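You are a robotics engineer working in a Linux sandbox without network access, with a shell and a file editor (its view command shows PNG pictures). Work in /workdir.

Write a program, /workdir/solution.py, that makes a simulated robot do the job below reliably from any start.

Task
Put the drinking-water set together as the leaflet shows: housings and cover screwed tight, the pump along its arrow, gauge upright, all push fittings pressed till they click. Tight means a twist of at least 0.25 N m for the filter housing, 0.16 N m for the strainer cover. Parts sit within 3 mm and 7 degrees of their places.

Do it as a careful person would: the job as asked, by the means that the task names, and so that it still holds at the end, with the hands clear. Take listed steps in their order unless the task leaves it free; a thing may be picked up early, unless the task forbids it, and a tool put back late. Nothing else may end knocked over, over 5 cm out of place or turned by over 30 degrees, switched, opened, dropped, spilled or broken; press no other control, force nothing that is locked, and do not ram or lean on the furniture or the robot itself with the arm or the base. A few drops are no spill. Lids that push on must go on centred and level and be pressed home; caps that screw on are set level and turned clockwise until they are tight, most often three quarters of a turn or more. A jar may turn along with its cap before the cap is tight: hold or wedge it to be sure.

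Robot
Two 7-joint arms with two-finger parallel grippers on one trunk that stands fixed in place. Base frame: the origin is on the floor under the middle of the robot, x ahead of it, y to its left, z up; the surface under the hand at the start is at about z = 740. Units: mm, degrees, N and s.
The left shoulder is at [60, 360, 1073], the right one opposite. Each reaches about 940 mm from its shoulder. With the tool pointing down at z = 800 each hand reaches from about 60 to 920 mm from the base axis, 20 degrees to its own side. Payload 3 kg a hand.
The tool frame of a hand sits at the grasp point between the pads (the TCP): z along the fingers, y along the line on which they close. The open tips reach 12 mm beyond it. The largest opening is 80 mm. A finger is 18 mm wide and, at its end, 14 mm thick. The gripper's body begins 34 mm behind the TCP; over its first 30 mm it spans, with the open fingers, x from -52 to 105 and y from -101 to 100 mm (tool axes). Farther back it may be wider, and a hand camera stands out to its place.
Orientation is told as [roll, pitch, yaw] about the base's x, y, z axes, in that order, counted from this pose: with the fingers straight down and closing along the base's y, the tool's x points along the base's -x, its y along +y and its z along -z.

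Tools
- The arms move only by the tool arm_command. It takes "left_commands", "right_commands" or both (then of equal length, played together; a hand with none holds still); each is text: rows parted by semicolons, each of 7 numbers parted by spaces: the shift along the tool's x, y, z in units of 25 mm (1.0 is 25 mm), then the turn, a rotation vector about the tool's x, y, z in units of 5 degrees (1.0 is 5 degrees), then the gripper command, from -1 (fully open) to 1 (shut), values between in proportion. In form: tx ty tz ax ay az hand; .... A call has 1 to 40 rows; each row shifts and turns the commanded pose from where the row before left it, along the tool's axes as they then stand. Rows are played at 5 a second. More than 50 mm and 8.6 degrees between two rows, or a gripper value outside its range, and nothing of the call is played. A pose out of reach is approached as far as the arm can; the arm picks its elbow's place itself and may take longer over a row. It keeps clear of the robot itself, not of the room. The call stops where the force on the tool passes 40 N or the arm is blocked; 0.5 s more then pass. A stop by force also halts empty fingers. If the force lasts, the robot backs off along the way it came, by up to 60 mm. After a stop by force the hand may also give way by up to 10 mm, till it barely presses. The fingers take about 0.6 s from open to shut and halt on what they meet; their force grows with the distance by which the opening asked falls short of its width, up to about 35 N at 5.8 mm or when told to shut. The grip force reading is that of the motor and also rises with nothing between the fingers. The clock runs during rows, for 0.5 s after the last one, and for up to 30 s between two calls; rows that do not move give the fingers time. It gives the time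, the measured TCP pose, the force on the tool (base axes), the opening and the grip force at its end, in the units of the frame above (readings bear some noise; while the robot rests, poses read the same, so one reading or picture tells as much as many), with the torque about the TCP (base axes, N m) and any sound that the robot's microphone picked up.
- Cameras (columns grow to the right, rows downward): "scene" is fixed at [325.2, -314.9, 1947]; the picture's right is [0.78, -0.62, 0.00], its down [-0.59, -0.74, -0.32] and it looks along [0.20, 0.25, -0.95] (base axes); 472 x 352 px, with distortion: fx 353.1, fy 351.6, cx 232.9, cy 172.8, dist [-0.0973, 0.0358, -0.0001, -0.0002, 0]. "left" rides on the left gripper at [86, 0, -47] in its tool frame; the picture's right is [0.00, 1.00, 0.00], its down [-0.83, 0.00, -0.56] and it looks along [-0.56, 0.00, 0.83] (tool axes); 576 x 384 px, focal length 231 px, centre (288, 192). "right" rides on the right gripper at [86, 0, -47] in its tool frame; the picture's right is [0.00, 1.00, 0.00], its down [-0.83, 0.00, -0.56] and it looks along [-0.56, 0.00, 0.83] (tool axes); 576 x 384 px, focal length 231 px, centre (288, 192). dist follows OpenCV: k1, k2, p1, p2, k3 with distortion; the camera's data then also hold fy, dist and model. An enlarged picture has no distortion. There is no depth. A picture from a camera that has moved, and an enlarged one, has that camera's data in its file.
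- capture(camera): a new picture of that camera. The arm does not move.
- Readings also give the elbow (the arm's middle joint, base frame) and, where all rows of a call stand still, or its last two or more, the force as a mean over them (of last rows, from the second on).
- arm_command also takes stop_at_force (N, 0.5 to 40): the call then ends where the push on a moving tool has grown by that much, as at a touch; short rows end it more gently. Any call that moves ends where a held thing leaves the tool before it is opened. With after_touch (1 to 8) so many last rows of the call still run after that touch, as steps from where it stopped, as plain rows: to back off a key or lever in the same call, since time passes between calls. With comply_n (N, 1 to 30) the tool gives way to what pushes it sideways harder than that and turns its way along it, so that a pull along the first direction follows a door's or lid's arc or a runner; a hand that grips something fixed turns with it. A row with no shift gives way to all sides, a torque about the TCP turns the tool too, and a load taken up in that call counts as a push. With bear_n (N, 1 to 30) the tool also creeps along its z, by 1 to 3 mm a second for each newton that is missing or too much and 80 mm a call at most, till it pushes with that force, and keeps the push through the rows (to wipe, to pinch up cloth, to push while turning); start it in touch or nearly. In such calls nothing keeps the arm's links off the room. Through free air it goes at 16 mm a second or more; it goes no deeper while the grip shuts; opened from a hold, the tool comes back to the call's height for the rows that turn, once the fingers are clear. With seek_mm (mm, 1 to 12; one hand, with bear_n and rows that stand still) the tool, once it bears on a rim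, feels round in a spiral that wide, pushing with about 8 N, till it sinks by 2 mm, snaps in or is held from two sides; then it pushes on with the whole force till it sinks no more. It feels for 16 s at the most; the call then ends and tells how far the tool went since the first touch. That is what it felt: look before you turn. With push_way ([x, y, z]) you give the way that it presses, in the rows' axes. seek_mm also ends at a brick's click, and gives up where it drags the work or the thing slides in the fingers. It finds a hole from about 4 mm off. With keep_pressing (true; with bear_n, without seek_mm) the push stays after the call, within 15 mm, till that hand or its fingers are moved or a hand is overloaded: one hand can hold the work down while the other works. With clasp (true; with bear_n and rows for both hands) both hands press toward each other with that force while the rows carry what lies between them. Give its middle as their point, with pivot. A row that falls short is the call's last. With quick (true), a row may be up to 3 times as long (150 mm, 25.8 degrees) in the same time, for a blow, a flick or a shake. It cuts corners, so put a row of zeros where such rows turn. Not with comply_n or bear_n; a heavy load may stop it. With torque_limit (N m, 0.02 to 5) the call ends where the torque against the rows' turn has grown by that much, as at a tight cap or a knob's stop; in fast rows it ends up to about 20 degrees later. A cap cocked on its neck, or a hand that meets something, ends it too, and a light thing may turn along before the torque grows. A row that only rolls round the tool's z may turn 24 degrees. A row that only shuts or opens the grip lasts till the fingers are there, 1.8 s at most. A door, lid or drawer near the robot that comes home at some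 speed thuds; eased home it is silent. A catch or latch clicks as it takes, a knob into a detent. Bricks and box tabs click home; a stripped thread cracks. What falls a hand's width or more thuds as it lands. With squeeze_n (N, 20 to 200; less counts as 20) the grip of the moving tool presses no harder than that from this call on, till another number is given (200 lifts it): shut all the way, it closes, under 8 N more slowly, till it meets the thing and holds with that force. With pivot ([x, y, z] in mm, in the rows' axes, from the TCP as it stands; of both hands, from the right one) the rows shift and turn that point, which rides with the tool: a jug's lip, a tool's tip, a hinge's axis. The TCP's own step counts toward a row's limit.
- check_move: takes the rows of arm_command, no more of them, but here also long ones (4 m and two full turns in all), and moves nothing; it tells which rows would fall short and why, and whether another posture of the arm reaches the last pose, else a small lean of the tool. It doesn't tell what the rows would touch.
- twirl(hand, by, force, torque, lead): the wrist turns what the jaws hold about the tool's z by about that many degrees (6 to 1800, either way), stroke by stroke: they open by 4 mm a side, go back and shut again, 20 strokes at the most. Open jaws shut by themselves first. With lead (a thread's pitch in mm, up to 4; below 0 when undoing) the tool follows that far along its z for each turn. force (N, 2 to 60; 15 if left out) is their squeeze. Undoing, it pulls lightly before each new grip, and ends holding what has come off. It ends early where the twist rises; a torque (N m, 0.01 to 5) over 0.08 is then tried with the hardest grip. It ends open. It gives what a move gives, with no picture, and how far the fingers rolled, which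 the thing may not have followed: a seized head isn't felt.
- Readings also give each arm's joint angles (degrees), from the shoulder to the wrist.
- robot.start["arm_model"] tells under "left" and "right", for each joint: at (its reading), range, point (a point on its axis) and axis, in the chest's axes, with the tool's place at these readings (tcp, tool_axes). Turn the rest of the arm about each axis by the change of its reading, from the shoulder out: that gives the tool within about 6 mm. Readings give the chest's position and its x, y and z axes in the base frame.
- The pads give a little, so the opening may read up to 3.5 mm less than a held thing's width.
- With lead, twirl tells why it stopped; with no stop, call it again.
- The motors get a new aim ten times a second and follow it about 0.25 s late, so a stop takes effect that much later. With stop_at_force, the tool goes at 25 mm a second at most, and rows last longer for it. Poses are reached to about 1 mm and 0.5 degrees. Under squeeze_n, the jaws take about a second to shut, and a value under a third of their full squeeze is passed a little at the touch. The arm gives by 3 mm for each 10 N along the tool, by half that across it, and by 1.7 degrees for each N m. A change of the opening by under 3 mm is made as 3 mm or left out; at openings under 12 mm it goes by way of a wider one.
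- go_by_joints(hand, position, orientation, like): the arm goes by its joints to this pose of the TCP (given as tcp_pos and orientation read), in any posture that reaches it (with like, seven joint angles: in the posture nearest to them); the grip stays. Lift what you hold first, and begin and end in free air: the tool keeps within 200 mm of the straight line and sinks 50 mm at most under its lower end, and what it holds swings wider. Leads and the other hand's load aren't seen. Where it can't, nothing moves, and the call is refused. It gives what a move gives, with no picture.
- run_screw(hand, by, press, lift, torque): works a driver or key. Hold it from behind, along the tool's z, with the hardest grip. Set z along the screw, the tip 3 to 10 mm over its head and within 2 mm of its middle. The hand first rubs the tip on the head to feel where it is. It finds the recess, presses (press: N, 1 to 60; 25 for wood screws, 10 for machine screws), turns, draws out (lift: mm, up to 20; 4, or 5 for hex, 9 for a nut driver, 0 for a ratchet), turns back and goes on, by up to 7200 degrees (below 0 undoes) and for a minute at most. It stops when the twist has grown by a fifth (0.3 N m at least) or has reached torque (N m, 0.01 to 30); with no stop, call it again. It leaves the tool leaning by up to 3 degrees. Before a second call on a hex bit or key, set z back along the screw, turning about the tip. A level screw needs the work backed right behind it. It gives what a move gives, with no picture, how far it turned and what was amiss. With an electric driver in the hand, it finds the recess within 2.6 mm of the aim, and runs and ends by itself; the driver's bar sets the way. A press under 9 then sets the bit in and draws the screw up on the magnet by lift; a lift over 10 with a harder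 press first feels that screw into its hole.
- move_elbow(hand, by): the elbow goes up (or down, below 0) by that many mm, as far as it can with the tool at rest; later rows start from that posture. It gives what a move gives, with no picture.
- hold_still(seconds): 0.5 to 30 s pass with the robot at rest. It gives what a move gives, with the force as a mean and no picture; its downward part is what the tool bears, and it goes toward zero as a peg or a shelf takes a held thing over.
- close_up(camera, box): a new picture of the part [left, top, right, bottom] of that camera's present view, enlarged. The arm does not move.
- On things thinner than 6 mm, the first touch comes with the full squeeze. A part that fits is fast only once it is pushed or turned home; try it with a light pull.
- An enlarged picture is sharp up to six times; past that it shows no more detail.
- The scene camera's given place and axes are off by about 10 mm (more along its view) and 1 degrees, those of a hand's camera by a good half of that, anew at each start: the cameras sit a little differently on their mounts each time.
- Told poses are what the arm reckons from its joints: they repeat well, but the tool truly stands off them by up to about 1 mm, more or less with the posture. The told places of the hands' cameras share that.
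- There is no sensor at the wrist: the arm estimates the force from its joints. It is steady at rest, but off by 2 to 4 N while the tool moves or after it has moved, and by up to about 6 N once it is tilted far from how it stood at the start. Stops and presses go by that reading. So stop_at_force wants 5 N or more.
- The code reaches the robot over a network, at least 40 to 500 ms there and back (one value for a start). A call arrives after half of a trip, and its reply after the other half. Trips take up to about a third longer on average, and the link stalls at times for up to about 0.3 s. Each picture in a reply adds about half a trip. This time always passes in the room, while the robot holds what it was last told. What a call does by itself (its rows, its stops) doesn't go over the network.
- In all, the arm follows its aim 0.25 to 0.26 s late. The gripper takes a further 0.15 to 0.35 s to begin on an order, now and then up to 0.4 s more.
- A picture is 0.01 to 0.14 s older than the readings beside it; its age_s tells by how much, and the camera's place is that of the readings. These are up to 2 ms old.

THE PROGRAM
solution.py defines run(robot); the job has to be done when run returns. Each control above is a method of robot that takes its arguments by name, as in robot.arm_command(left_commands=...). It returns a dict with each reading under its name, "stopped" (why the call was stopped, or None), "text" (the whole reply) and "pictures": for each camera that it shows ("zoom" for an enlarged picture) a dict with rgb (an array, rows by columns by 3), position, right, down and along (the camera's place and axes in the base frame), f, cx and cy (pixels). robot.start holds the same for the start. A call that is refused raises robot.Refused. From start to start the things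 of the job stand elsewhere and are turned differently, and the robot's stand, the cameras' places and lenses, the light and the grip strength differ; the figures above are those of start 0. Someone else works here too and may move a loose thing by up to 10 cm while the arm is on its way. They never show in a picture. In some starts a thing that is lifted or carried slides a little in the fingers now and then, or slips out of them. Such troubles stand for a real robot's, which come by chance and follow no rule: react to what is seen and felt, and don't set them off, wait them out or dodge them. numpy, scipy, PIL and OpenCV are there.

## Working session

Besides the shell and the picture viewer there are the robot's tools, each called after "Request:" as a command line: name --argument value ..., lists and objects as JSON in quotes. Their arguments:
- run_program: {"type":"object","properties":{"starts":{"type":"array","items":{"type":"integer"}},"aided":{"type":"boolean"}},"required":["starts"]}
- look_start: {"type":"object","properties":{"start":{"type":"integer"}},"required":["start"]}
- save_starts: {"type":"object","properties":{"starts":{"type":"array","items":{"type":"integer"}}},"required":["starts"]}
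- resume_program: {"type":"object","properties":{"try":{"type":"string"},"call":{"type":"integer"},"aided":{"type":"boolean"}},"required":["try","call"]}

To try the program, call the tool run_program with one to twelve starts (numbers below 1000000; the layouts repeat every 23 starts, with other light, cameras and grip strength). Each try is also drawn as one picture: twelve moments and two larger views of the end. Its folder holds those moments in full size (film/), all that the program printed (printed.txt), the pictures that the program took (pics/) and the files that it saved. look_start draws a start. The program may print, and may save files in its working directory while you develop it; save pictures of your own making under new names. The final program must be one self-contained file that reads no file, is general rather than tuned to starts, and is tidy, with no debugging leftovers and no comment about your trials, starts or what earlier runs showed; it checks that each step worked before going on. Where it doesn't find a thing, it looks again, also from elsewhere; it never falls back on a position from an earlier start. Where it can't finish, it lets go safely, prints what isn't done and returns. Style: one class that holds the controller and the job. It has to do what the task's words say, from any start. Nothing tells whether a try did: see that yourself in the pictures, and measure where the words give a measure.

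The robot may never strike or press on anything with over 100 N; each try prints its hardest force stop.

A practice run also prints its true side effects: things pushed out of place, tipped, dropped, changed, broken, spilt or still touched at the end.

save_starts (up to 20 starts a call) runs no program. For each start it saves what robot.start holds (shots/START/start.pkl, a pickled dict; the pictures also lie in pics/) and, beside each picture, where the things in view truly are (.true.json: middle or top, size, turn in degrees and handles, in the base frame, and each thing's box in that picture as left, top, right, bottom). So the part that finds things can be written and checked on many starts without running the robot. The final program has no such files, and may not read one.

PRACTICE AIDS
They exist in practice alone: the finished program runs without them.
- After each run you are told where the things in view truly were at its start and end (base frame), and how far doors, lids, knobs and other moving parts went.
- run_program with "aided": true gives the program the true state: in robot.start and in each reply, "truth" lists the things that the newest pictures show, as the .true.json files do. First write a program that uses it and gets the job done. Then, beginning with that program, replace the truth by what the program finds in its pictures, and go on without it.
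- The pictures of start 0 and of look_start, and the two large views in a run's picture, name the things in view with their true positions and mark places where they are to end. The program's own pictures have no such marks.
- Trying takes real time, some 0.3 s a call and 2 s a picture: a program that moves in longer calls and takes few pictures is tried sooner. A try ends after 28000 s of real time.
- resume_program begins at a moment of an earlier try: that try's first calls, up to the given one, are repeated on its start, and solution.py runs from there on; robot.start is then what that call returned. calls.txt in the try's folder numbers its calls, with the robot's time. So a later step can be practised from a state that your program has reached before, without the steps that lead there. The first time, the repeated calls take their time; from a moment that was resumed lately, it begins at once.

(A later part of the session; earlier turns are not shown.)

View /tmp/v1.png

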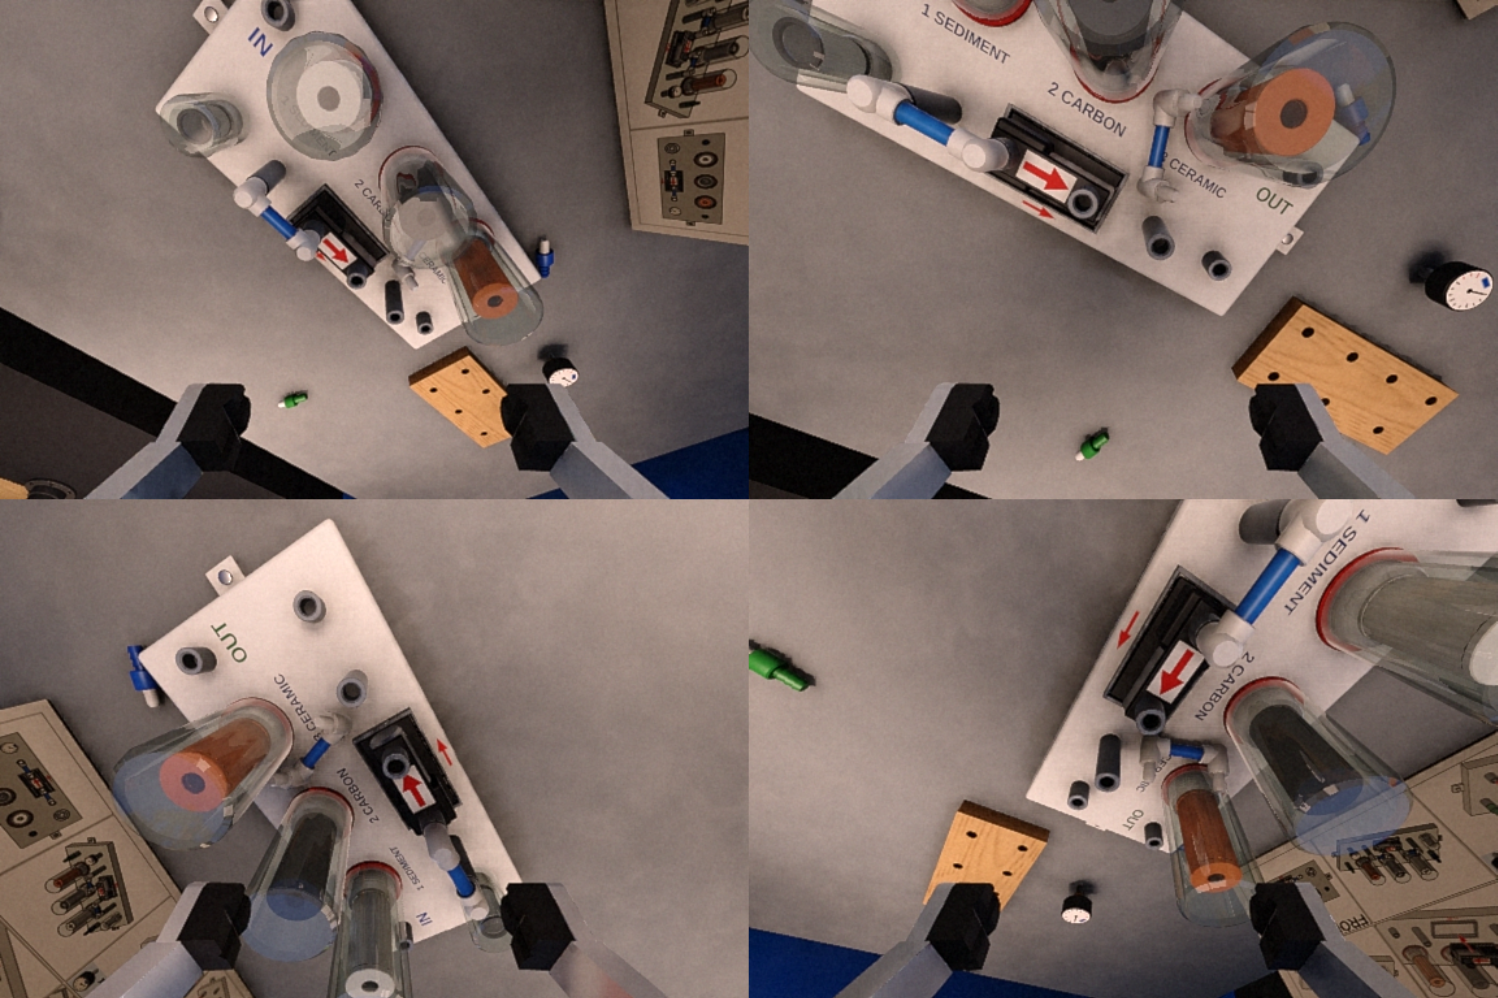

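```bash
cd /workdir; wc -l src/*.py; ps aux | grep python | head; grep -n "def " src/60_room.py src/70_job.py src/40_find.py
```

```text
    16 src/00_head.py
   194 src/10_geom.py
   233 src/20_models.py
   137 src/30_fit.py
   365 src/40_find.py
   117 src/50_arm.py
   368 src/60_room.py
   817 src/70_job.py
  2247 total
agent     9969  0.0  0.0   4320  2640 ?        S    10:10   0:00 grep python
src/60_room.py:9:def height_maps(things, floor=TABLE, filled=None):
src/60_room.py:32:def headroom(maps, points):
src/60_room.py:39:def band(profile, low, high, spacing, axis=1):
src/60_room.py:62:def hand_points(tools, *openings):
src/60_room.py:69:def wrist_points(arm):
src/60_room.py:76:def backed_off(tools, distance=35.0):
src/60_room.py:81:def awkwardness(tools):
src/60_room.py:87:def tool_costs(maps, tools, widths, openings):
src/60_room.py:107:def batches(chosen, size=1000):
src/60_room.py:112:def plan_route(maps, hand, joints, tool, openings, load):
src/60_room.py:132:def misgivings(tools, failed):
src/60_room.py:138:def hold_costs(maps, sort, holds, frames, steepest, letting_go=False, failed=()):
src/60_room.py:156:def body_points(thing):
src/60_room.py:162:def evolve(judge, ranges, count, keep, shares, seed=0):
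src/60_room.py:173:def crowding(gaps):
src/60_room.py:178:def odd_pick(maps, thing, lengthwise):
src/60_room.py:190:    def judge(samples):
src/60_room.py:214:def pick_costs(others, thing, thorough=True):
src/60_room.py:227:def pick_cost(others, thing, thorough=True):
src/60_room.py:231:def lay_poses(maps, sort, count=12):
src/60_room.py:250:def plan_leg(others, sort, holds, starting, goal, lay=False):
src/60_room.py:282:def pinch(solids, tools):
src/60_room.py:293:def plan_pluck(others, thing):
src/60_room.py:299:    def judge(samples):
src/60_room.py:321:def pushers(thing, way):
src/60_room.py:337:def push_ways(others, thing, distances):
src/60_room.py:352:def plan_push(others, thing):
src/70_job.py:11:    def __init__(self, robot):
src/70_job.py:20:    def call(self, control, **arguments):
src/70_job.py:26:    def read(self, name):
src/70_job.py:29:    def tool(self):
src/70_job.py:33:    def play(self, rows, **options):
src/70_job.py:41:    def line(self, tool, stride=30.0, **options):
src/70_job.py:44:    def travel(self, tool, stride, **options):
src/70_job.py:49:    def settle(self, tool):
src/70_job.py:54:    def bear_down(self, force, rows, **options):
src/70_job.py:58:    def jaws(self, opening, **options):
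src/70_job.py:63:    def use(self, hand):
src/70_job.py:68:    def others(self, thing=None):
src/70_job.py:71:    def ease_out(self, height):
src/70_job.py:79:    def fly(self, tool, opening):
src/70_job.py:90:    def get_to(self, tool, opening=None):
src/70_job.py:94:    def go(self, tool, opening=None):
src/70_job.py:98:    def follow(self, path, opening):
src/70_job.py:119:    def go_to_best(self, tools, opening, others, extras=0.0, above=0.0):
src/70_job.py:131:    def can_reach(self, tools, opening, others):
src/70_job.py:135:    def change_costs(self):
src/70_job.py:138:    def own_hand(self):
src/70_job.py:144:    def view_of(self, picture):
src/70_job.py:149:    def look(self):
src/70_job.py:152:    def zoom(self, point, reach, thing=None):
src/70_job.py:162:    def measure(self, thing, spread, strictness=1.0):
src/70_job.py:176:    def seat_error(self, view, step, thing):
src/70_job.py:184:    def overview(self, hand, middle):
src/70_job.py:200:    def look_round(self, point, count=2):
src/70_job.py:212:    def prepare(self, views, thing=None, askew=False):
src/70_job.py:224:    def locate_plate(self):
src/70_job.py:234:    def gauge_camera(self, hand, plate):
src/70_job.py:243:    def survey(self):
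src/70_job.py:267:    def note(self, sort, frame):
src/70_job.py:277:    def best_match(self, views, thing, askew):
src/70_job.py:287:    def seek(self, thing):
src/70_job.py:311:    def note_found(self, thing, hit, views):
src/70_job.py:322:    def surfaced(self, sort, frame):
src/70_job.py:330:    def goal_of(self, step, height=None):
src/70_job.py:334:    def is_over(self, thing, step, distance):
src/70_job.py:340:    def built_before(self, step):
src/70_job.py:344:    def leg_for(self, thing, step, others, lay=False):
src/70_job.py:353:    def move_for(self, thing, step, others, lay=False):
src/70_job.py:361:    def pluck_for(self, thing, step, others, lay=False):
src/70_job.py:366:    def move_aside(self, plan, thing, step, lay):
src/70_job.py:368:        def is_free_without(gone):
src/70_job.py:381:    def next_move(self, things, step, lay=False):
src/70_job.py:397:    def approach(self, move, opening):
src/70_job.py:411:    def shove(self, push):
src/70_job.py:427:    def pluck(self, move):
src/70_job.py:434:    def straddle(self, thing, tool):
src/70_job.py:448:    def take(self, leg):
src/70_job.py:468:    def is_empty(self):
src/70_job.py:471:    def check_hold(self):
src/70_job.py:487:    def replan_held(self, leg, lay):
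src/70_job.py:497:    def bring(self, leg):
src/70_job.py:525:    def reconsider(self, leg, misses, short):
src/70_job.py:536:    def lower(self, tool, hover, feel=False):
src/70_job.py:549:    def slip_on(self, tool, hover, feel):
src/70_job.py:557:    def let_go(self, opening):
src/70_job.py:567:    def set_down(self, shunned=()):
src/70_job.py:580:    def tuck(self, thing, step):
src/70_job.py:606:    def screw(self, thing, step):
src/70_job.py:628:    def wind(self, thing, step, top, stroke, turned):
src/70_job.py:630:        def start():
src/70_job.py:650:    def recentre(self, thing, top, opening):
src/70_job.py:665:    def press(self, thing, step):
src/70_job.py:683:    def push_home(self, tool):
src/70_job.py:694:    def carry_out(self, move):
src/70_job.py:710:    def recover(self, move):
src/70_job.py:723:    def clear_the_back(self):
src/70_job.py:737:    def fetch(self, step):
src/70_job.py:758:    def fasten(self, thing, step):
src/70_job.py:772:    def has_strayed(self, thing, step):
src/70_job.py:777:    def mount(self, step):
src/70_job.py:788:    def withdraw(self):
src/70_job.py:798:    def run(self):
src/70_job.py:816:def run(robot):
src/40_find.py:12:def plan_view(view, height, low, high):
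src/40_find.py:21:def fill(image, spots, value):
src/40_find.py:26:def covered(view, blockers):
src/40_find.py:35:def find_plate(view):
src/40_find.py:57:def fit_plate(view, guess):
src/40_find.py:63:def calibrate(views, plate):
src/40_find.py:69:    def arrange(values, view):
src/40_find.py:72:    def misses(values):
src/40_find.py:83:def resting(model, axes, middle, level):
src/40_find.py:89:def ramp(values, low, high):
src/40_find.py:93:def blur(image, width):
src/40_find.py:97:def table_tones(tones, bare, grid):
src/40_find.py:111:def colour_shares(tones, fixtures, plate):
src/40_find.py:134:def paint(view, bench):
src/40_find.py:152:def render(view, model, frame, size, corner=(0, 0), scale=1.0):
src/40_find.py:164:def evidence(views, model, frame):
src/40_find.py:192:def top_points(model, axes):
src/40_find.py:204:def colour_layer(views, grid, colour, height):
src/40_find.py:214:def rough_poses(layer, grid, sort, rest, level, count):
src/40_find.py:234:def search(views, sort, rests, level, area, askew):
src/40_find.py:240:    def layer(colour, height):
src/40_find.py:252:def gap(view, model, frame):
src/40_find.py:258:def climb(views, model, frame, askew=False):
src/40_find.py:274:def on_table(sort, frame):
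src/40_find.py:279:def fit_part(views, sort, frame, spread, spans=(5, 2.5, 1.5), **options):
src/40_find.py:283:def best_of(fits):
src/40_find.py:287:def fit_twins(views, sort, frame, spread, **options):
src/40_find.py:289:    def fit_near(guess):
src/40_find.py:299:def fit_held(view, sort, tool, in_hand, lead):
src/40_find.py:311:def fit_hanging(view, seat):
src/40_find.py:318:def face_label(view, frame):
src/40_find.py:326:def merit(hit):
src/40_find.py:330:def match(views, sort, rests, level, area, askew=False):
src/40_find.py:350:def find_leaflet(views, plate):
src/40_find.py:359:def set_aside(views, solids, frame):
```

```bash
cd /workdir; sed -n 1,470p src/70_job.py
```

```text
# ---------------------------------------------------------------- the controller and the job

SEARCH_ORDER = [BOARD, RING, RING, RING, RACK, PUMP, *CARTRIDGES[1:], LINK, LINK, *TAILS, GAUGE, CARTRIDGES[0], MESH,
                HOUSING, HOUSING, HOUSING, COVER]
FIXTURES, BEARERS = [BASE.name, LEAFLET.name, BOARD.name], [BASE.name, BOARD.name, RACK.name]


class Assembler:
    """Works with one hand at a time while the other one is parked."""

    def __init__(self, robot):
        self.robot, self.now = robot, robot.start
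        self.hand, self.held, self.clicks = None, None, 0
        self.openings = dict.fromkeys(HANDS, 80.0)
        self.mounts, self.plates = dict.fromkeys(HANDS, np.eye(4)), {}
        self.things, self.floor, self.bench = [], TABLE + 115, None

    # ------------------------------------------------------------ moving

    def call(self, control, **arguments):
        """Works a control and counts the clicks heard; tells why it was stopped, if it was."""
        self.now = getattr(self.robot, control)(**arguments)
        self.clicks += "snap" in str(self.now.get("heard"))
        return self.now["stopped"]

    def read(self, name):
        return np.array(self.now[f"{self.hand}_{name}"])

    def tool(self):
        axes = Rotation.from_euler("xyz", self.read("orientation"), degrees=True).as_matrix()
        return pose(self.read("tcp_pos"), axes @ DOWN)

    def play(self, rows, **options):
        """Plays rows of shifts and turns with the grip as it is; tells why they were stopped, if they were."""
        rows = [[*row, 1 - self.openings[self.hand] / 40] for row in rows]
        for first in range(0, len(rows), 40):
            if self.call("arm_command", **{self.hand + "_commands": rows_text(rows[first:first + 40])}, **options):
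                break
        return self.now["stopped"]

    def line(self, tool, stride=30.0, **options):
        return self.play(rows_through([self.tool(), tool], stride), **options)

    def travel(self, tool, stride, **options):
        """A straight move through free air."""
        if self.line(tool, stride, **options):
            raise RuntimeError(f"the arm was stopped: {self.now['stopped']}")

    def settle(self, tool):
        for _ in range(3):
            if is_near(tool, self.tool(), 0.5, 0.35) or self.line(tool):
                break

    def bear_down(self, force, rows, **options):
        """Pushes straight down for so many rows."""
        return self.play(np.zeros((rows, 6)), bear_n=force, push_way=(-self.tool()[2, :3]).tolist(), **options)

    def jaws(self, opening, **options):
        if opening != self.openings[self.hand]:
            self.openings[self.hand] = opening
            self.play(np.zeros((2, 6)), **options)

    def use(self, hand):
        if self.hand not in (None, hand):
            self.go(PARKS[self.hand])
        self.hand = hand

    def others(self, thing=None):
        return [other for other in self.things if other is not thing and not other.lost]

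    def ease_out(self, height):
        """Lifts the hand slowly out of a place in which it may be caught; a push that dies away is no stop."""
        tool = shifted(self.tool(), height * Z)
        if self.line(tool, 4, stop_at_force=20):
            if norm(self.read("force")) > 12:
                raise RuntimeError("the hand is caught")
            self.travel(tool, 4, stop_at_force=20)

    def fly(self, tool, opening):
        """Takes the tool up, over everything and down to a pose, if it can; up there the jaws go to the opening."""
        load = carry(inverse(self.held.grip), self.held.thing.sort.shape.hull) if self.held else np.zeros((0, 3))
        maps = height_maps(self.others(self.held and self.held.thing), max(self.floor, TABLE + 62))
        openings = [self.read("grip_width")] + [opening] * (opening is not None)
        path = plan_route(maps, self.hand, self.read("joint angles"), tool, openings, load)
        arrived = path is not None and self.follow(path, opening)
        if arrived and not is_near(tool, self.tool(), 2, 1):
            self.travel(tool, 14)
        return arrived

    def get_to(self, tool, opening=None):
        """Goes to a pose, by a detour if need be; tells whether there was a way."""
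        return self.fly(tool, opening) or (self.fly(WAYPOINTS[self.hand], opening) and self.fly(tool, opening))

    def go(self, tool, opening=None):
        if not self.get_to(tool, opening):
            raise RuntimeError("there is no way for the arm")

    def follow(self, path, opening):
        """Goes up to the start of a way and along it in nearly straight pieces; tells whether it got there."""
        tools, start = arm_at(self.hand, path).tool, 0
        rise = tools[0, 2, 3] - self.tool()[2, 3]
        if rise > 4:
            self.travel(shifted(self.tool(), rise * Z), 30)
        if opening is not None:
            self.jaws(opening)
        for end in straight_pieces(tools[:, :3, 3]):
            angles = Rotation.from_matrix(tools[end, :3, :3] @ DOWN).as_euler("xyz", degrees=True)
            try:
                if self.call("go_by_joints", hand=self.hand, position=tools[end, :3, 3].tolist(),
                             orientation=angles.tolist(), like=path[end].tolist()):
                    raise RuntimeError(f"the arm was stopped: {self.now['stopped']}")
            except self.robot.Refused:
                self.play(rows_through([self.tool(), *tools[end:start:-3][::-1]], 30))
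            if not is_near(tools[end], self.tool(), 12, 6):
                return False
            start = end
        return True

    def go_to_best(self, tools, opening, others, extras=0.0, above=0.0):
        """Goes, with the hand that it suits best, over the easiest of the tool poses; gives its number."""
        maps = height_maps(others, self.floor)
        costs = tool_costs(maps, tools, opening, opening) + extras + self.change_costs()[:, None]
        for _ in range(4 if np.isfinite(costs.min()) else 0):
            side, number = np.unravel_index(costs.argmin(), costs.shape)
            self.use(HANDS[side])
            if self.get_to(shifted(tools[number], above * Z), None if self.held else opening):
                return number
            costs[side] += 2 + misgivings(tools, [tools[number]])
        raise RuntimeError("there is no room for the hand")

    def can_reach(self, tools, opening, others):
        """Which of the tool poses this hand can come down to."""
        return np.isfinite(tool_costs(height_maps(others, self.floor), tools, opening, opening)[HANDS.index(self.hand)])

    def change_costs(self):
        return np.array([0.0 if hand == self.hand else 0.8 for hand in HANDS])

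    def own_hand(self):
        """Costs that rule out the other hand."""
        return np.array([[0.0 if hand == self.hand else np.inf] for hand in HANDS])

    # ------------------------------------------------------------ looking

    def view_of(self, picture):
        view = make_view(picture, self.mounts[self.hand])
        view.blockers = [(finger_solids(self.read("grip_width"), 1.5), self.tool())]
        return view

    def look(self):
        return self.view_of(self.robot.capture(camera=self.hand)["pictures"][self.hand])

    def zoom(self, point, reach, thing=None):
        """An enlarged view round a point, in which all other things count as hiding what lies behind them."""
        camera = self.tool() @ CAMERA @ self.mounts[self.hand]
        half = np.clip(FOCAL * reach / norm(point - camera[:3, 3]), 32, PICTURE[1] / 2) * PICTURE / PICTURE[1]
        centre = np.clip(pixels(Record(camera=camera, f=FOCAL, centre=PICTURE / 2), point), half, PICTURE - half)
        box = [int(value) for value in np.r_[centre - half, centre + half]]
        view = self.view_of(self.robot.close_up(camera=self.hand, box=box)["pictures"]["zoom"])
        view.blockers += blockers_of(other for other in self.others(thing) if norm(other.frame[:3, 3] - point) < 300)
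        return view

    def measure(self, thing, spread, strictness=1.0):
        """Takes a close look at a resting thing and corrects its pose; tells whether it was there."""
        sort = thing.sort
        view = self.zoom(middle_of(thing), 1.25 * sort.shape.reach + 10, thing)
        fits = fit_twins([view], sort, thing.frame, spread)
        lead = thing.lead + fits[0].score - fits[-1].score
        fit = fits[0] if lead >= 0 else fits[-1]
        if sort is GAUGE:
            fit = fit_part([view], sort, face_label(view, fit.frame), spread)
        seen = fit.score > sort.plain * strictness
        if seen:
            thing.frame, thing.lead = self.surfaced(sort, fit.frame), min(abs(lead), 0.1)
        return seen

    def seat_error(self, view, step, thing):
        """The motion from where a step's place is taken to be to where this hand sees it, behind a thing."""
        blockers = [blocker for blocker in view.blockers if blocker[0] is not BASE.solids] + blockers_of([thing])
        plate = self.plates[self.hand]
        fit = fit_pose([altered(view, blockers=blockers)], PLATE, plate, (1.2, 1.2, 0.6, 0.05, 0.05, 0.1),
                       pivot=carry(plate, (*step.at, 20)), spans=(4, 2, 1.5), contrast=7.0, guesses=100)
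        return (fit.frame if fit.score > 0.3 else plate) @ inverse(self.plates["right"])

    def overview(self, hand, middle):
        """Views of one side of the table, and of the plate from round about."""
        side, y, views = SIDES[hand], middle[1], []
        sights = [((500, y - 20 * side, TABLE), 10, 8, 390), ((500, y - 380 * side, TABLE), 0, 5, 420),
                  ((800, y - 380 * side, TABLE), 0, 32, 470), ((820, y - 80 * side, TABLE), 12, 30, 440),
                  (middle, -20, 48, 260), (middle, 70, 40, 270), (middle, 130, 20, 290)]
        self.use(hand)
        for point, bearing, slant, distance in sights:
            wanted = np.array([bearing * side, slant, distance])
            easiest = (wanted[0] + wrap(heading(point - SHOULDERS[hand]) - wanted[0]), 52, distance + 150)
            tools = np.array([looking(point, *way) for way in np.linspace(wanted, easiest, 7)])
            possible = self.can_reach(tools, 80, self.others())
            if possible.any() and self.get_to(tools[possible.argmax()], 80.0):
                views.append(self.look())
        return views

    def look_round(self, point, count=2):
        """Views of a point from different sides."""
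        ways = np.array(list(product(range(0, 360, 30), (10, 25, 40, 52), (260, 360, 500))), float)
        tools, views = np.array([looking(point, *way) for way in ways]), []
        target = Record(camera=pose(np.append(point[:2], TABLE + 12)), blockers=blockers_of(self.others()))
        extras = ways[:, 1] / 30 + ways[:, 2] / 100 + 4 * blocked(target, (tools @ CAMERA)[:, :3, 3])
        for _ in range(count):
            number = self.go_to_best(tools, 80.0, self.others(), extras)
            extras = extras + 3 * ramp(np.abs(wrap(ways[:, 0] - ways[number, 0])), 90, 0)
            views.append(self.look())
        return views

    def prepare(self, views, thing=None, askew=False):
        """Sorts the pixels of views by colour, leaving out the known things but for those that a thing may lie on."""
        bearers = BEARERS if askew else [RACK.name] if thing and thing.sort is RING else []
        fixtures = [other for other in self.others(thing) if other.sort.name in FIXTURES]
        for view in views:
            view.blockers[1:] = blockers_of(fixtures)
            paint(view, self.bench)
        for other in self.others(thing):
            if other.sort.name not in bearers:
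                set_aside(views, other.sort.solids, other.frame)
        return views

    def locate_plate(self):
        """The plate's rough pose."""
        for point in ((560, -60, TABLE), (640, -200, TABLE), (640, 100, TABLE)):
            self.go(looking(point, 10, 10, 400))
            view = self.look()
            found = fit_plate(view, find_plate(view))
            if found:
                return pose(np.append(found.frame[:2, 3], PLATE_TOP), turn(heading(found.frame[:3, 0]) * Z))
        raise RuntimeError("the base plate wasn't found")

    def gauge_camera(self, hand, plate):
        """Measures the plate and how this hand's camera sits on its mount; gives its views of the table."""
        views = self.overview(hand, plate[:3, 3])
        gauged = calibrate(views, plate)
        if gauged is None:
            raise RuntimeError("the base plate can't be measured")
        self.mounts[hand], self.plates[hand] = gauged.mount, gauged.plate
        return [altered(view, camera=view.told @ gauged.mount) for view in views[:4]]

    def survey(self):
        """Finds the plate, gauges both cameras on it and finds everything else."""
        for hand in HANDS:
            self.use(hand)
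        plate = self.locate_plate()
        views = self.gauge_camera("right", plate) + self.gauge_camera("left", plate)
        self.bench = plate[:2, 3] + np.array([(-410, -675), (420, 675)])
        self.note(BASE, self.plates["right"])
        self.note(LEAFLET, find_leaflet(self.prepare(views), plate).frame)
        self.prepare(views)
        for sort in SEARCH_ORDER:
            hit = match(views, sort, sort.rests[:1 + sort.shape.clear], sort.level, self.bench)
            if hit and not hit.sure:
                views += self.prepare(self.look_round(hit.frame[:3, 3]))
            if not (hit and hit.sure):
                hit = match(views, sort, sort.rests, sort.level, self.bench)
            self.note(sort, hit.frame if hit and hit.sure else None)
            if hit and hit.sure:
                set_aside(views, sort.solids, hit.frame)
        for thing in self.others():
            if thing.loose:
                thing.frame = self.surfaced(thing.sort, thing.frame)
        self.floor = TABLE

    def note(self, sort, frame):
        """Begins the record of a thing.

        faint: it shows badly from close by; askew: it leans on something; lead: how much better it has fitted than
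        its reverse; stuck: how often in a row it has stayed behind; failed: tool poses from which it couldn't be
        taken; doubts: extra costs of its modes.
        """
        self.things.append(Record(sort=sort, frame=frame, lost=frame is None, loose=bool(sort.holds),
                                  faint=False, askew=False, lead=0.0, stuck=0, failed=[], doubts=Counter()))

    def best_match(self, views, thing, askew):
        """What speaks most for a thing that rests on the table or, with askew, leans somewhere near its last place."""
        sort, rests, levels, area = thing.sort, thing.sort.rests, {thing.sort.level, TABLE}, self.bench
        if askew:
            leans = [tilt * axis for tilt in (-45, -30, -15, 15, 30, 45) for axis in (Y, X)[:1 + (sort.spins < ROUND)]]
            rests = rests + [turn(lean) @ rest for lean in leans for rest in rests]
            levels, area = (TABLE, PLATE_TOP, PLATE_TOP + 15), thing.frame[:2, 3] + np.array([[-220], [220]])
        hits = (match(views, sort, rests, level, area, askew) for level in levels)
        return max(filter(None, hits), key=merit, default=None)

    def seek(self, thing):
        """Looks for a thing that isn't where it was: near by, all over the table, then on and against other things."""
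        print(f"looking for the {thing.sort.name}")
        hands = sorted(HANDS, key=lambda hand: thing.frame is None or norm(thing.frame[:3, 3] - SHOULDERS[hand]))
        thing.lost, self.floor, views, seen = True, TABLE + 115, [], []
        try:
            for stage in hands if thing.frame is None else ["near", *hands, "askew"]:
                askew = stage == "askew"
                if stage in hands:
                    views += self.prepare(self.overview(stage, self.plates[stage][:3, 3]), thing)
                else:
                    seen = [np.append(thing.frame[:2, 3], TABLE)]
                    views = self.prepare(self.look_round(seen[0], 2 + askew), thing, askew)
                hit = self.best_match(views, thing, askew)
                if hit and all(norm(hit.frame[:3, 3] - point) > 100 for point in seen):
                    seen.append(hit.frame[:3, 3])
                    views += self.prepare(self.look_round(seen[-1]), thing, askew)
                    hit = self.best_match(views, thing, askew)
                if hit and hit.sure:
                    self.note_found(thing, hit, views)
                    break
        finally:
            self.floor = TABLE

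    def note_found(self, thing, hit, views):
        """Notes a thing's new pose; where it is close to others, it is checked for leaning on them."""
        thing.frame = hit.frame
        if not hit.askew and headroom(height_maps(self.others(), floor=0)[2:3], body_points(thing)) < 0:
            leaning = self.best_match(self.prepare(views, thing, True), thing, True)
            if leaning and leaning.sure and merit(leaning) > merit(hit) + 0.2:
                hit = leaning
        thing.frame, thing.askew, thing.lost, thing.lead = self.surfaced(thing.sort, hit.frame), hit.askew, False, 0.0
        if thing.sort is GAUGE and thing.frame[2, 2] < 0.95:
            thing.sort = FALLEN_GAUGE

    def surfaced(self, sort, frame):
        """A measured pose, raised if it lies a little under the top of what bears it."""
        depth = -min(distance_to(other.sort.solids[:1], carry(inverse(other.frame) @ frame, sort.shape.hull)).min()
                     for other in self.others() if other.sort.name in BEARERS)
        return on_table(sort, shifted(frame, np.clip(depth, 0, 3) * Z))

    # ------------------------------------------------------------ deciding

    def goal_of(self, step, height=None):
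        """The pose of a step's part at a height over the plate; without one, where it is let go."""
        return self.plates["right"] @ pose((*step.at, step.release if height is None else height))

    def is_over(self, thing, step, distance):
        """Whether a thing was last seen about upright at or over a step's place."""
        if thing.frame is None:
            return False
        return thing.frame[2, 2] > 0.85 and norm((thing.frame - self.goal_of(step))[:2, 3]) < distance

    def built_before(self, step):
        """The parts that will stand on the plate by the time of a step."""
        return [Record(sort=earlier.sort, frame=self.goal_of(earlier, earlier.seat)) for earlier in STEPS[:step.number]]

    def leg_for(self, thing, step, others, lay=False):
        """The next carry of a thing toward a step's place; with lay, one that ends on the table."""
        start = pick_costs(others, thing)
        doubts = [thing.doubts[mode] for mode in range(len(start.costs))]
        starting = start.costs + doubts + np.repeat(self.change_costs(), len(start.holds))
        others = others + self.built_before(step) * lay
        leg = plan_leg(others, thing.sort, start.holds, starting, self.goal_of(step), lay)
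        return leg and altered(leg, thing=thing, step=step, tool=start.tools[leg.mode], act=self.bring)

    def move_for(self, thing, step, others, lay=False):
        """A carry for a thing, or else a push after which it can be taken."""
        leg = self.leg_for(thing, step, others, lay)
        if leg or np.isfinite(pick_cost(others, thing)) or hull_of(thing)[:, 2].min() > TABLE + 12:
            return leg
        push = plan_push(others, thing)
        return push and altered(push, thing=thing, last=False, act=self.shove)

    def pluck_for(self, thing, step, others, lay=False):
        """A lift of a thing out of a tight place, whatever is to be done with it next."""
        pluck = plan_pluck(others, thing)
        return pluck and altered(pluck, thing=thing, mode=None, last=False, act=self.pluck)

    def move_aside(self, plan, thing, step, lay):
        """A carry for a loose neighbour that, alone or with others, keeps a move for a thing from being planned."""
        def is_free_without(gone):
            rest = [other for other in self.others(thing) if not any(other is one for one in gone)]
            return plan(thing, step, rest, lay)

        places = np.array([thing.frame[:3, 3], self.goal_of(step)[:3, 3]])
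        loose = [other for other in self.others(thing) if other.loose]
        near = sorted(loose, key=lambda other: norm(other.frame[:3, 3] - places).min())[:4]
        if not is_free_without(near):
            return None
        in_the_way = [other for other in near if is_free_without([other])] or near
        legs = (self.leg_for(other, last_step(other.sort), self.others(other), lay=True) for other in in_the_way)
        return next(filter(None, legs), None)

    def next_move(self, things, step, lay=False):
        """The best next move for any of the like things, for a neighbour in their way, or out of a tight place."""
        for thing in things:
            if thing.stuck > 1 and (pluck := self.pluck_for(thing, step, self.others(thing))):
                return pluck
        legs = [self.leg_for(thing, step, self.others(thing), lay) for thing in things]
        if any(legs):
            return min(filter(None, legs), key=lambda leg: leg.cost)
        for plan, thing in product((self.leg_for, self.move_for, self.pluck_for), things):
            move = plan(thing, step, self.others(thing), lay) or self.move_aside(plan, thing, step, lay)
            if move:
                return move
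        return None

    # ------------------------------------------------------------ handling

    def approach(self, move, opening):
        """Comes over a thing and checks on it; gives the tool's pose for the move, or None if a new plan is needed."""
        thing, expected, middle = move.thing, move.thing.frame, middle_of(move.thing)
        self.use(move.hand)
        self.go(shifted(backed_off(move.tool), 35 * Z), opening)
        spread = (4, 4, 2, 3, 3, 5) if thing.askew else (4, 4, 0.7, 0.3, 0.3, 5)
        if not self.measure(thing, spread, strictness=0.6 if thing.faint else 1.4):
            self.seek(thing)
            thing.faint = norm(middle_of(thing) - middle) < 8
            return None
        tool = thing.frame @ inverse(expected) @ move.tool
        leeway = (5, 7) if self.can_reach(tool[None], opening, self.others(thing))[0] else (1.2, 1.5)
        return tool if is_near(expected, thing.frame, *leeway) else None

    def shove(self, push):
        """Pushes a thing along the table and looks where it has got to."""
        tool = self.approach(push, push.opening)
        if tool is None:
            return
        tool = pose(np.append(tool[:2, 3], push.tool[2, 3]), push.tool[:3, :3])
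        self.line(shifted(tool, 60 * Z))
        self.line(tool, 5, stop_at_force=10)
        if self.tool()[2, 3] < tool[2, 3] + 3:
            way = push.end[:3, 3] - push.tool[:3, 3]
            self.line(shifted(self.tool(), way), 4, stop_at_force=14)
            self.line(shifted(self.tool(), -4 * unit(way)))
            push.thing.frame = push.target
        self.line(shifted(self.tool(), 70 * Z))
        self.seek(push.thing)

    def pluck(self, move):
        """Lifts a thing out of a tight place onto the table and looks how it lies there."""
        move.thing.stuck = 0
        if self.take(move):
            self.set_down()
            self.seek(move.thing)

    def straddle(self, thing, tool):
        """Brings the open fingers down round a thing, beside a flat one till they touch; tells whether it could."""
        self.line(backed_off(tool))
        self.settle(backed_off(tool))
        for _ in range(2):
            if not self.line(tool, 5, stop_at_force=9):
                self.settle(tool)
                break
        there = is_near(tool, self.tool(), 3, 3)
        if there and hand_points(tool[None], self.openings[self.hand])[..., 2].min() > hull_of(thing)[:, 2].max() - 5:
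            self.line(shifted(tool, -5 * Z), 2, stop_at_force=6)
            return self.tool()[2, 3] < tool[2, 3] + 1
        return there

    def take(self, leg):
        """Picks a thing up; tells whether it is held. Jaws that have shut on nothing open only up in free air."""
        thing, hold = leg.thing, leg.hold
        tool = self.approach(leg, hold.opening)
        if tool is None:
            return False
        thing.faint = False
        if self.straddle(thing, tool):
            grip = hold.frame @ pose((inverse(tool) @ self.tool())[:3, 3] * (1, 0, 1))
            self.jaws(hold.shut, squeeze_n=thing.sort.squeeze)
            if abs(self.read("grip_width") - hold.width + 1) < hold.leeway:
                self.held, thing.askew = Record(thing=thing, grip=grip, width=self.read("grip_width")), False
                self.travel(backed_off(self.tool(), 15), 5)
                return True
            if self.read("grip_width") > 3:
                self.jaws(hold.opening)
        thing.failed.append(tool)
        self.line(backed_off(self.tool()))
        return False

    def is_empty(self):
        return self.read("grip_width") < self.held.width - 6
```

```bash
cd /workdir; sed -n 160,365p src/40_find.py
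```

```text
            fill(image, (pixels(view, carry(frame, face.corners)) - corner) * scale, COLOURS.index(colour))
    return image


def evidence(views, model, frame):
    """How far the colours speak for a shape at a pose: in mm2 of its seen area, and as a share of that area."""
    gains, areas = 0.0, 0.0
    for view in views:
        spots = pixels(view, carry(frame, model.hull))
        scale = view.f / max((carry(frame, model.middle) - view.camera[:3, 3]) @ view.camera[:3, 2], 30)
        border = int(min(2 + 4 * scale, 25))
        low = np.maximum(spots.min(0).astype(int) - border, 0)
        high = np.minimum(spots.max(0).astype(int) + border + 1, view.rgb.shape[1::-1])
        window = slice(low[1], high[1]), slice(low[0], high[0])
        if np.any(high - low < 4) or not view.free[window].any():
            continue
        labels, free = render(view, model, frame, high - low, low), view.free[window]
        inside = np.uint8(labels < 255)
        counts = np.bincount((labels * inside).ravel(), minlength=len(COLOURS))
        counts[0] = 0
        if not counts.any():
            continue
        colours = view.colours[(slice(None), *window)]
        weights = (np.minimum(np.sqrt(counts.max() / np.maximum(counts, 1)), 3) * (counts > 0))[labels * inside] * free
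        around = (cv2.dilate(inside, np.ones((2 * border - 1,) * 2)) > cv2.dilate(inside, np.ones((3, 3)))) & free
        marks = np.take_along_axis(colours, (labels * inside)[None], 0)[0]
        spill = np.maximum(colours[counts > 0].max(0)[around], 0).sum()
        gains += ((marks * weights).sum() - 0.7 * spill) / max(scale, 1.0) ** 2
        areas += weights[marks != 0].sum() / max(scale, 1.0) ** 2
    return Record(gain=gains, share=gains / (areas + 0.1 * model.reach ** 2))


def top_points(model, axes):
    """Points on the upper side of a resting shape, counted from its middle's foot, and their colours."""
    frame = resting(model, axes, np.zeros(2), 0)
    above = Record(camera=pose(1e4 * Z, DOWN), f=1e4, centre=np.array([150.0, 150.0]))
    labels = render(above, model, frame, (300, 300))
    inner = (cv2.erode(labels, np.ones((3, 3))) == cv2.dilate(labels, np.ones((3, 3)))) & (labels > 0) & (labels < 255)
    spots = np.random.default_rng(0).permutation(np.argwhere(inner))[:40]
    columns = on_level(above, spots[:, ::-1], 0)[:, None] + np.arange(120, 0, -1)[:, None] * Z
    first = np.argmax(distance_to(model.solids, carry(inverse(frame), columns)) < 0.5, 1)
    return columns[np.arange(len(spots)), first], labels[tuple(spots.T)]


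def colour_layer(views, grid, colour, height):
    """How much the points of a grid on a level look of a colour, on average over the views."""
    total, seen = 0, 0
    for view in views:
        spots = np.float32(pixels(view, np.dstack([grid, np.full(grid.shape[:2], height)])))
        free = cv2.remap(np.float32(view.free), spots, None, cv2.INTER_NEAREST)
        total, seen = total + free * cv2.remap(view.colours[colour], spots, None, cv2.INTER_LINEAR), seen + free
    return total / np.maximum(seen, 1)


def rough_poses(layer, grid, sort, rest, level, count):
    """The poses on a grid at which the colours of a resting thing's upper side show best, at so many places."""
    model, repeats = sort.shape, sort.spins if abs(rest[2, 2]) > 0.99 else 1
    (points, labels), (rows, columns, _) = top_points(model, rest), grid.shape
    layers = [layer(label, level + height) for label, height in zip(labels, np.round(points[:, 2] / 5) * 5)]
    best, yaws, frames = np.zeros((rows, columns)), np.zeros((rows, columns)), []
    for yaw in np.arange(0, 360 / repeats, np.clip(500 / model.reach, 3, 15)):
        shifts = np.round(points @ turn(-yaw * Z) / GRID_STEP).astype(int) + (len(layers[0]) - rows) // 2
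        score = sum(shares[i:i + rows, j:j + columns] for (i, j, _), shares in zip(shifts, layers)) / len(points)
        yaws[score > best], best = yaw, np.maximum(score, best)
    best[shoulder_distance(grid) >= 960] = 0
    while count and best.max() >= 0.05:
        cell = np.unravel_index(best.argmax(), best.shape)
        frames += [resting(model, turn((yaws[cell] + back) * Z) @ rest, grid[cell], level)
                   for back in (0, 180)[:1 + (repeats == 1)]]
        best[norm(grid - grid[cell]) < 0.6 * model.reach] = 0
        count -= 1
    return frames


def search(views, sort, rests, level, area, askew):
    """Poses within the arms' range at which the views' colours speak for a thing of that sort."""
    model, count, found = sort.shape, 2 if askew else 5, []
    grid = np.stack(np.meshgrid(*(np.arange(a, b, GRID_STEP) for a, b in zip(*area)), indexing="ij"), -1)

    @cache
    def layer(colour, height):
        return np.pad(colour_layer(views, grid, colour, height), int(model.reach / GRID_STEP) + 2)

    for rest in rests:
        guesses = [frame for frame in rough_poses(layer, grid, sort, rest, level, 3 * count)
                   if askew or gap(views[0], model, frame) > -9]
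        guesses.sort(key=lambda frame: -evidence(views, model, frame).share)
        hits = (climb(views, model, frame, askew) for frame in guesses)
        found += islice((hit for hit in hits if gap(views[0], model, hit.frame) > -6 - 4 * askew), count)
    return [hit for hit in found if hit.share > 0.1]


def gap(view, model, frame):
    """How far a shape at a pose keeps from the view's blockers and known things."""
    points = np.maximum(carry(frame, model.hull), (-np.inf, -np.inf, TABLE + 11))
    return min(distance_to(solids, carry(inverse(place), points)).min() for solids, place in view.blockers + view.known)


def climb(views, model, frame, askew=False):
    """Shifts and turns a resting pose, and with askew lifts and tilts it, for as long as its colours fit better."""
    best = evidence(views, model, frame)
    for size in (5.0, 2.0):
        for stride in np.diag(np.repeat([size, 60 * size / model.reach], 3))[([0, 1, 5] + [2, 3, 4] * askew) * 2]:
            for way in (stride, -stride):
                for _ in range(8):
                    about = pose(carry(frame, model.middle))
                    moved = about @ nudge(way) @ inverse(about) @ frame
                    mark = evidence(views, model, moved)
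                    if mark.gain <= best.gain + 1:
                        break
                    frame, best = moved, mark
    return altered(best, frame=frame)


def on_table(sort, frame):
    """A measured pose, raised if it lies under the table's top."""
    return shifted(frame, max(0, TABLE - carry(frame, sort.shape.hull)[:, 2].min()) * Z)


def fit_part(views, sort, frame, spread, spans=(5, 2.5, 1.5), **options):
    return fit_pose(views, sort.shape, frame, spread, spans=spans, contrast=5 if sort.shape.clear else 12, **options)


def best_of(fits):
    return max(fits, key=lambda fit: fit.score)


def fit_twins(views, sort, frame, spread, **options):
    """The best fit near a pose and, for a thing that is easily taken for its reverse, the best reversed one."""
    def fit_near(guess):
        return fit_part(views, sort, guess, spread, **options)

    if sort.twin is None:
        return [fit_near(frame)]
    slides = (0, -4, 4) if sort.shape.clear and abs(frame[2, 2]) < 0.5 else (0,)
    fits = [best_of(fit_near(twin @ pose(slide * Z)) for slide in slides) for twin in (frame, frame @ sort.twin)]
    return [best_of([own, fit_near(other.frame @ sort.twin)]) for own, other in (fits, fits[::-1])]


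def fit_held(view, sort, tool, in_hand, lead):
    """The best fit of a held thing: as it was taken, slid in the fingers, or reversed, against which lead speaks."""
    options = dict(axes=tool[:3, :3], pivot=tool[:3, 3])
    skew, slides, doubt = (1, SLIDES[:3], 0.001) if sort is RING else (4, SLIDES, 0.008)
    firm = fit_twins([view], sort, tool @ in_hand, (1.2, 0.7, 1.2, 0.5, 1, 0.5),
                     spans=(3, 2, 1.5), guesses=100, **options)
    slid = [fit_part([view], sort, tool @ nudge(slide) @ in_hand, (5, 0.7, 5, skew, 7, skew),
                     spans=(10, 5, 2.5, 1.5), guesses=1500, **options) for slide in slides]
    marks = [fit.score * (0.92 - doubt * norm(slide + fit.values)) for slide, fit in zip(slides, slid)]
    return [firm[0], firm[-1], *slid][np.argmax([firm[0].score, firm[-1].score - 0.04 - lead, *marks])]


def fit_hanging(view, seat):
    """The best fit of a ring that has caught on its head with one side."""
    frames = [pose(seat[:3, 3] + tilt / 2 * Z + aside * low, turn(tilt * np.cross(Z, low)))
              for tilt, aside in ((21, 0), (30, 5)) for low in circle(1, (0, 0, 0), count=12)]
    return best_of(fit_part([view], RING, frame, (3, 3, 1.5, 6, 6, 0.1), guesses=1000) for frame in frames)


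def face_label(view, frame):
    """A gauge's pose, turned to where the blue label shows on its dial."""
    ring = np.array([circle(radius, (0, 0, 39), count=120) for radius in (11.5, 12.7, 14)])
    red, _, blue = cv2.remap(view.rgb, np.float32(pixels(view, carry(frame, ring))), None, cv2.INTER_LINEAR).mean(0).T
    blueness = np.maximum(blue - red - np.median(blue - red) - 10, 0) ** 2
    return frame @ pose(axes=turn(heading(-blueness @ ring[1]) * Z)) if blueness.sum() > 1000 else frame


def merit(hit):
    return hit.share + 1.5 * hit.score


def match(views, sort, rests, level, area, askew=False):
    """The pose that colours and edges speak for most, and whether it is beyond doubt; None if nothing fits.

    With askew, the thing may lie on or against another one.
    """
    hits, spread = search(views, sort, rests, level, area, askew), ASKEW if askew else ROUGH
    for hit in hits:
        fit = fit_part(views, sort, hit.frame, spread, (6, 3), guesses=1500 if askew else 100)
        hit.frame, hit.score, hit.askew = fit.frame, fit.score, askew
        if sort.shape.clear:
            hit.sure = hit.score > 0.2 and hit.share > min(0.45, 0.8 - hit.score)
        else:
            hit.sure = hit.score > 0.31 and hit.share > 0.66 - hit.score
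    best = max(hits, key=merit, default=None)
    if best:
        fits = fit_twins(views, sort, best.frame, spread, guesses=100)[:1 + sort.shape.clear]
        best.frame = on_table(sort, max(fits, key=lambda fit: fit.score + 0.02 * fit.frame[2, 2]).frame)
    return best


def find_leaflet(views, plate):
    """The leaflet's pose; it leans somewhere behind the plate."""
    guesses = [plate @ pose((x, y, TABLE - PLATE_TOP), LEAFLET.rests[0])
               for x in range(100, 360, 40) for y in range(-240, 241, 40)]
    fits = (fit_part(views, LEAFLET, guess, (20, 25, 0.1, 0.1, 0.1, 8), (50, 20, 8, 3), guesses=600)
            for guess in guesses)
    return max(fits, key=lambda fit: fit.score + 0.2 * evidence(views, LEAFLET.shape, fit.frame).share)


def set_aside(views, solids, frame):
    """Keeps the pixels of a known thing out of later searches."""
    for view in views:
        view.known.append((solids, frame))
        view.free &= cv2.dilate(covered(view, [(solids, frame)]), np.ones((3, 3))) == 0
```

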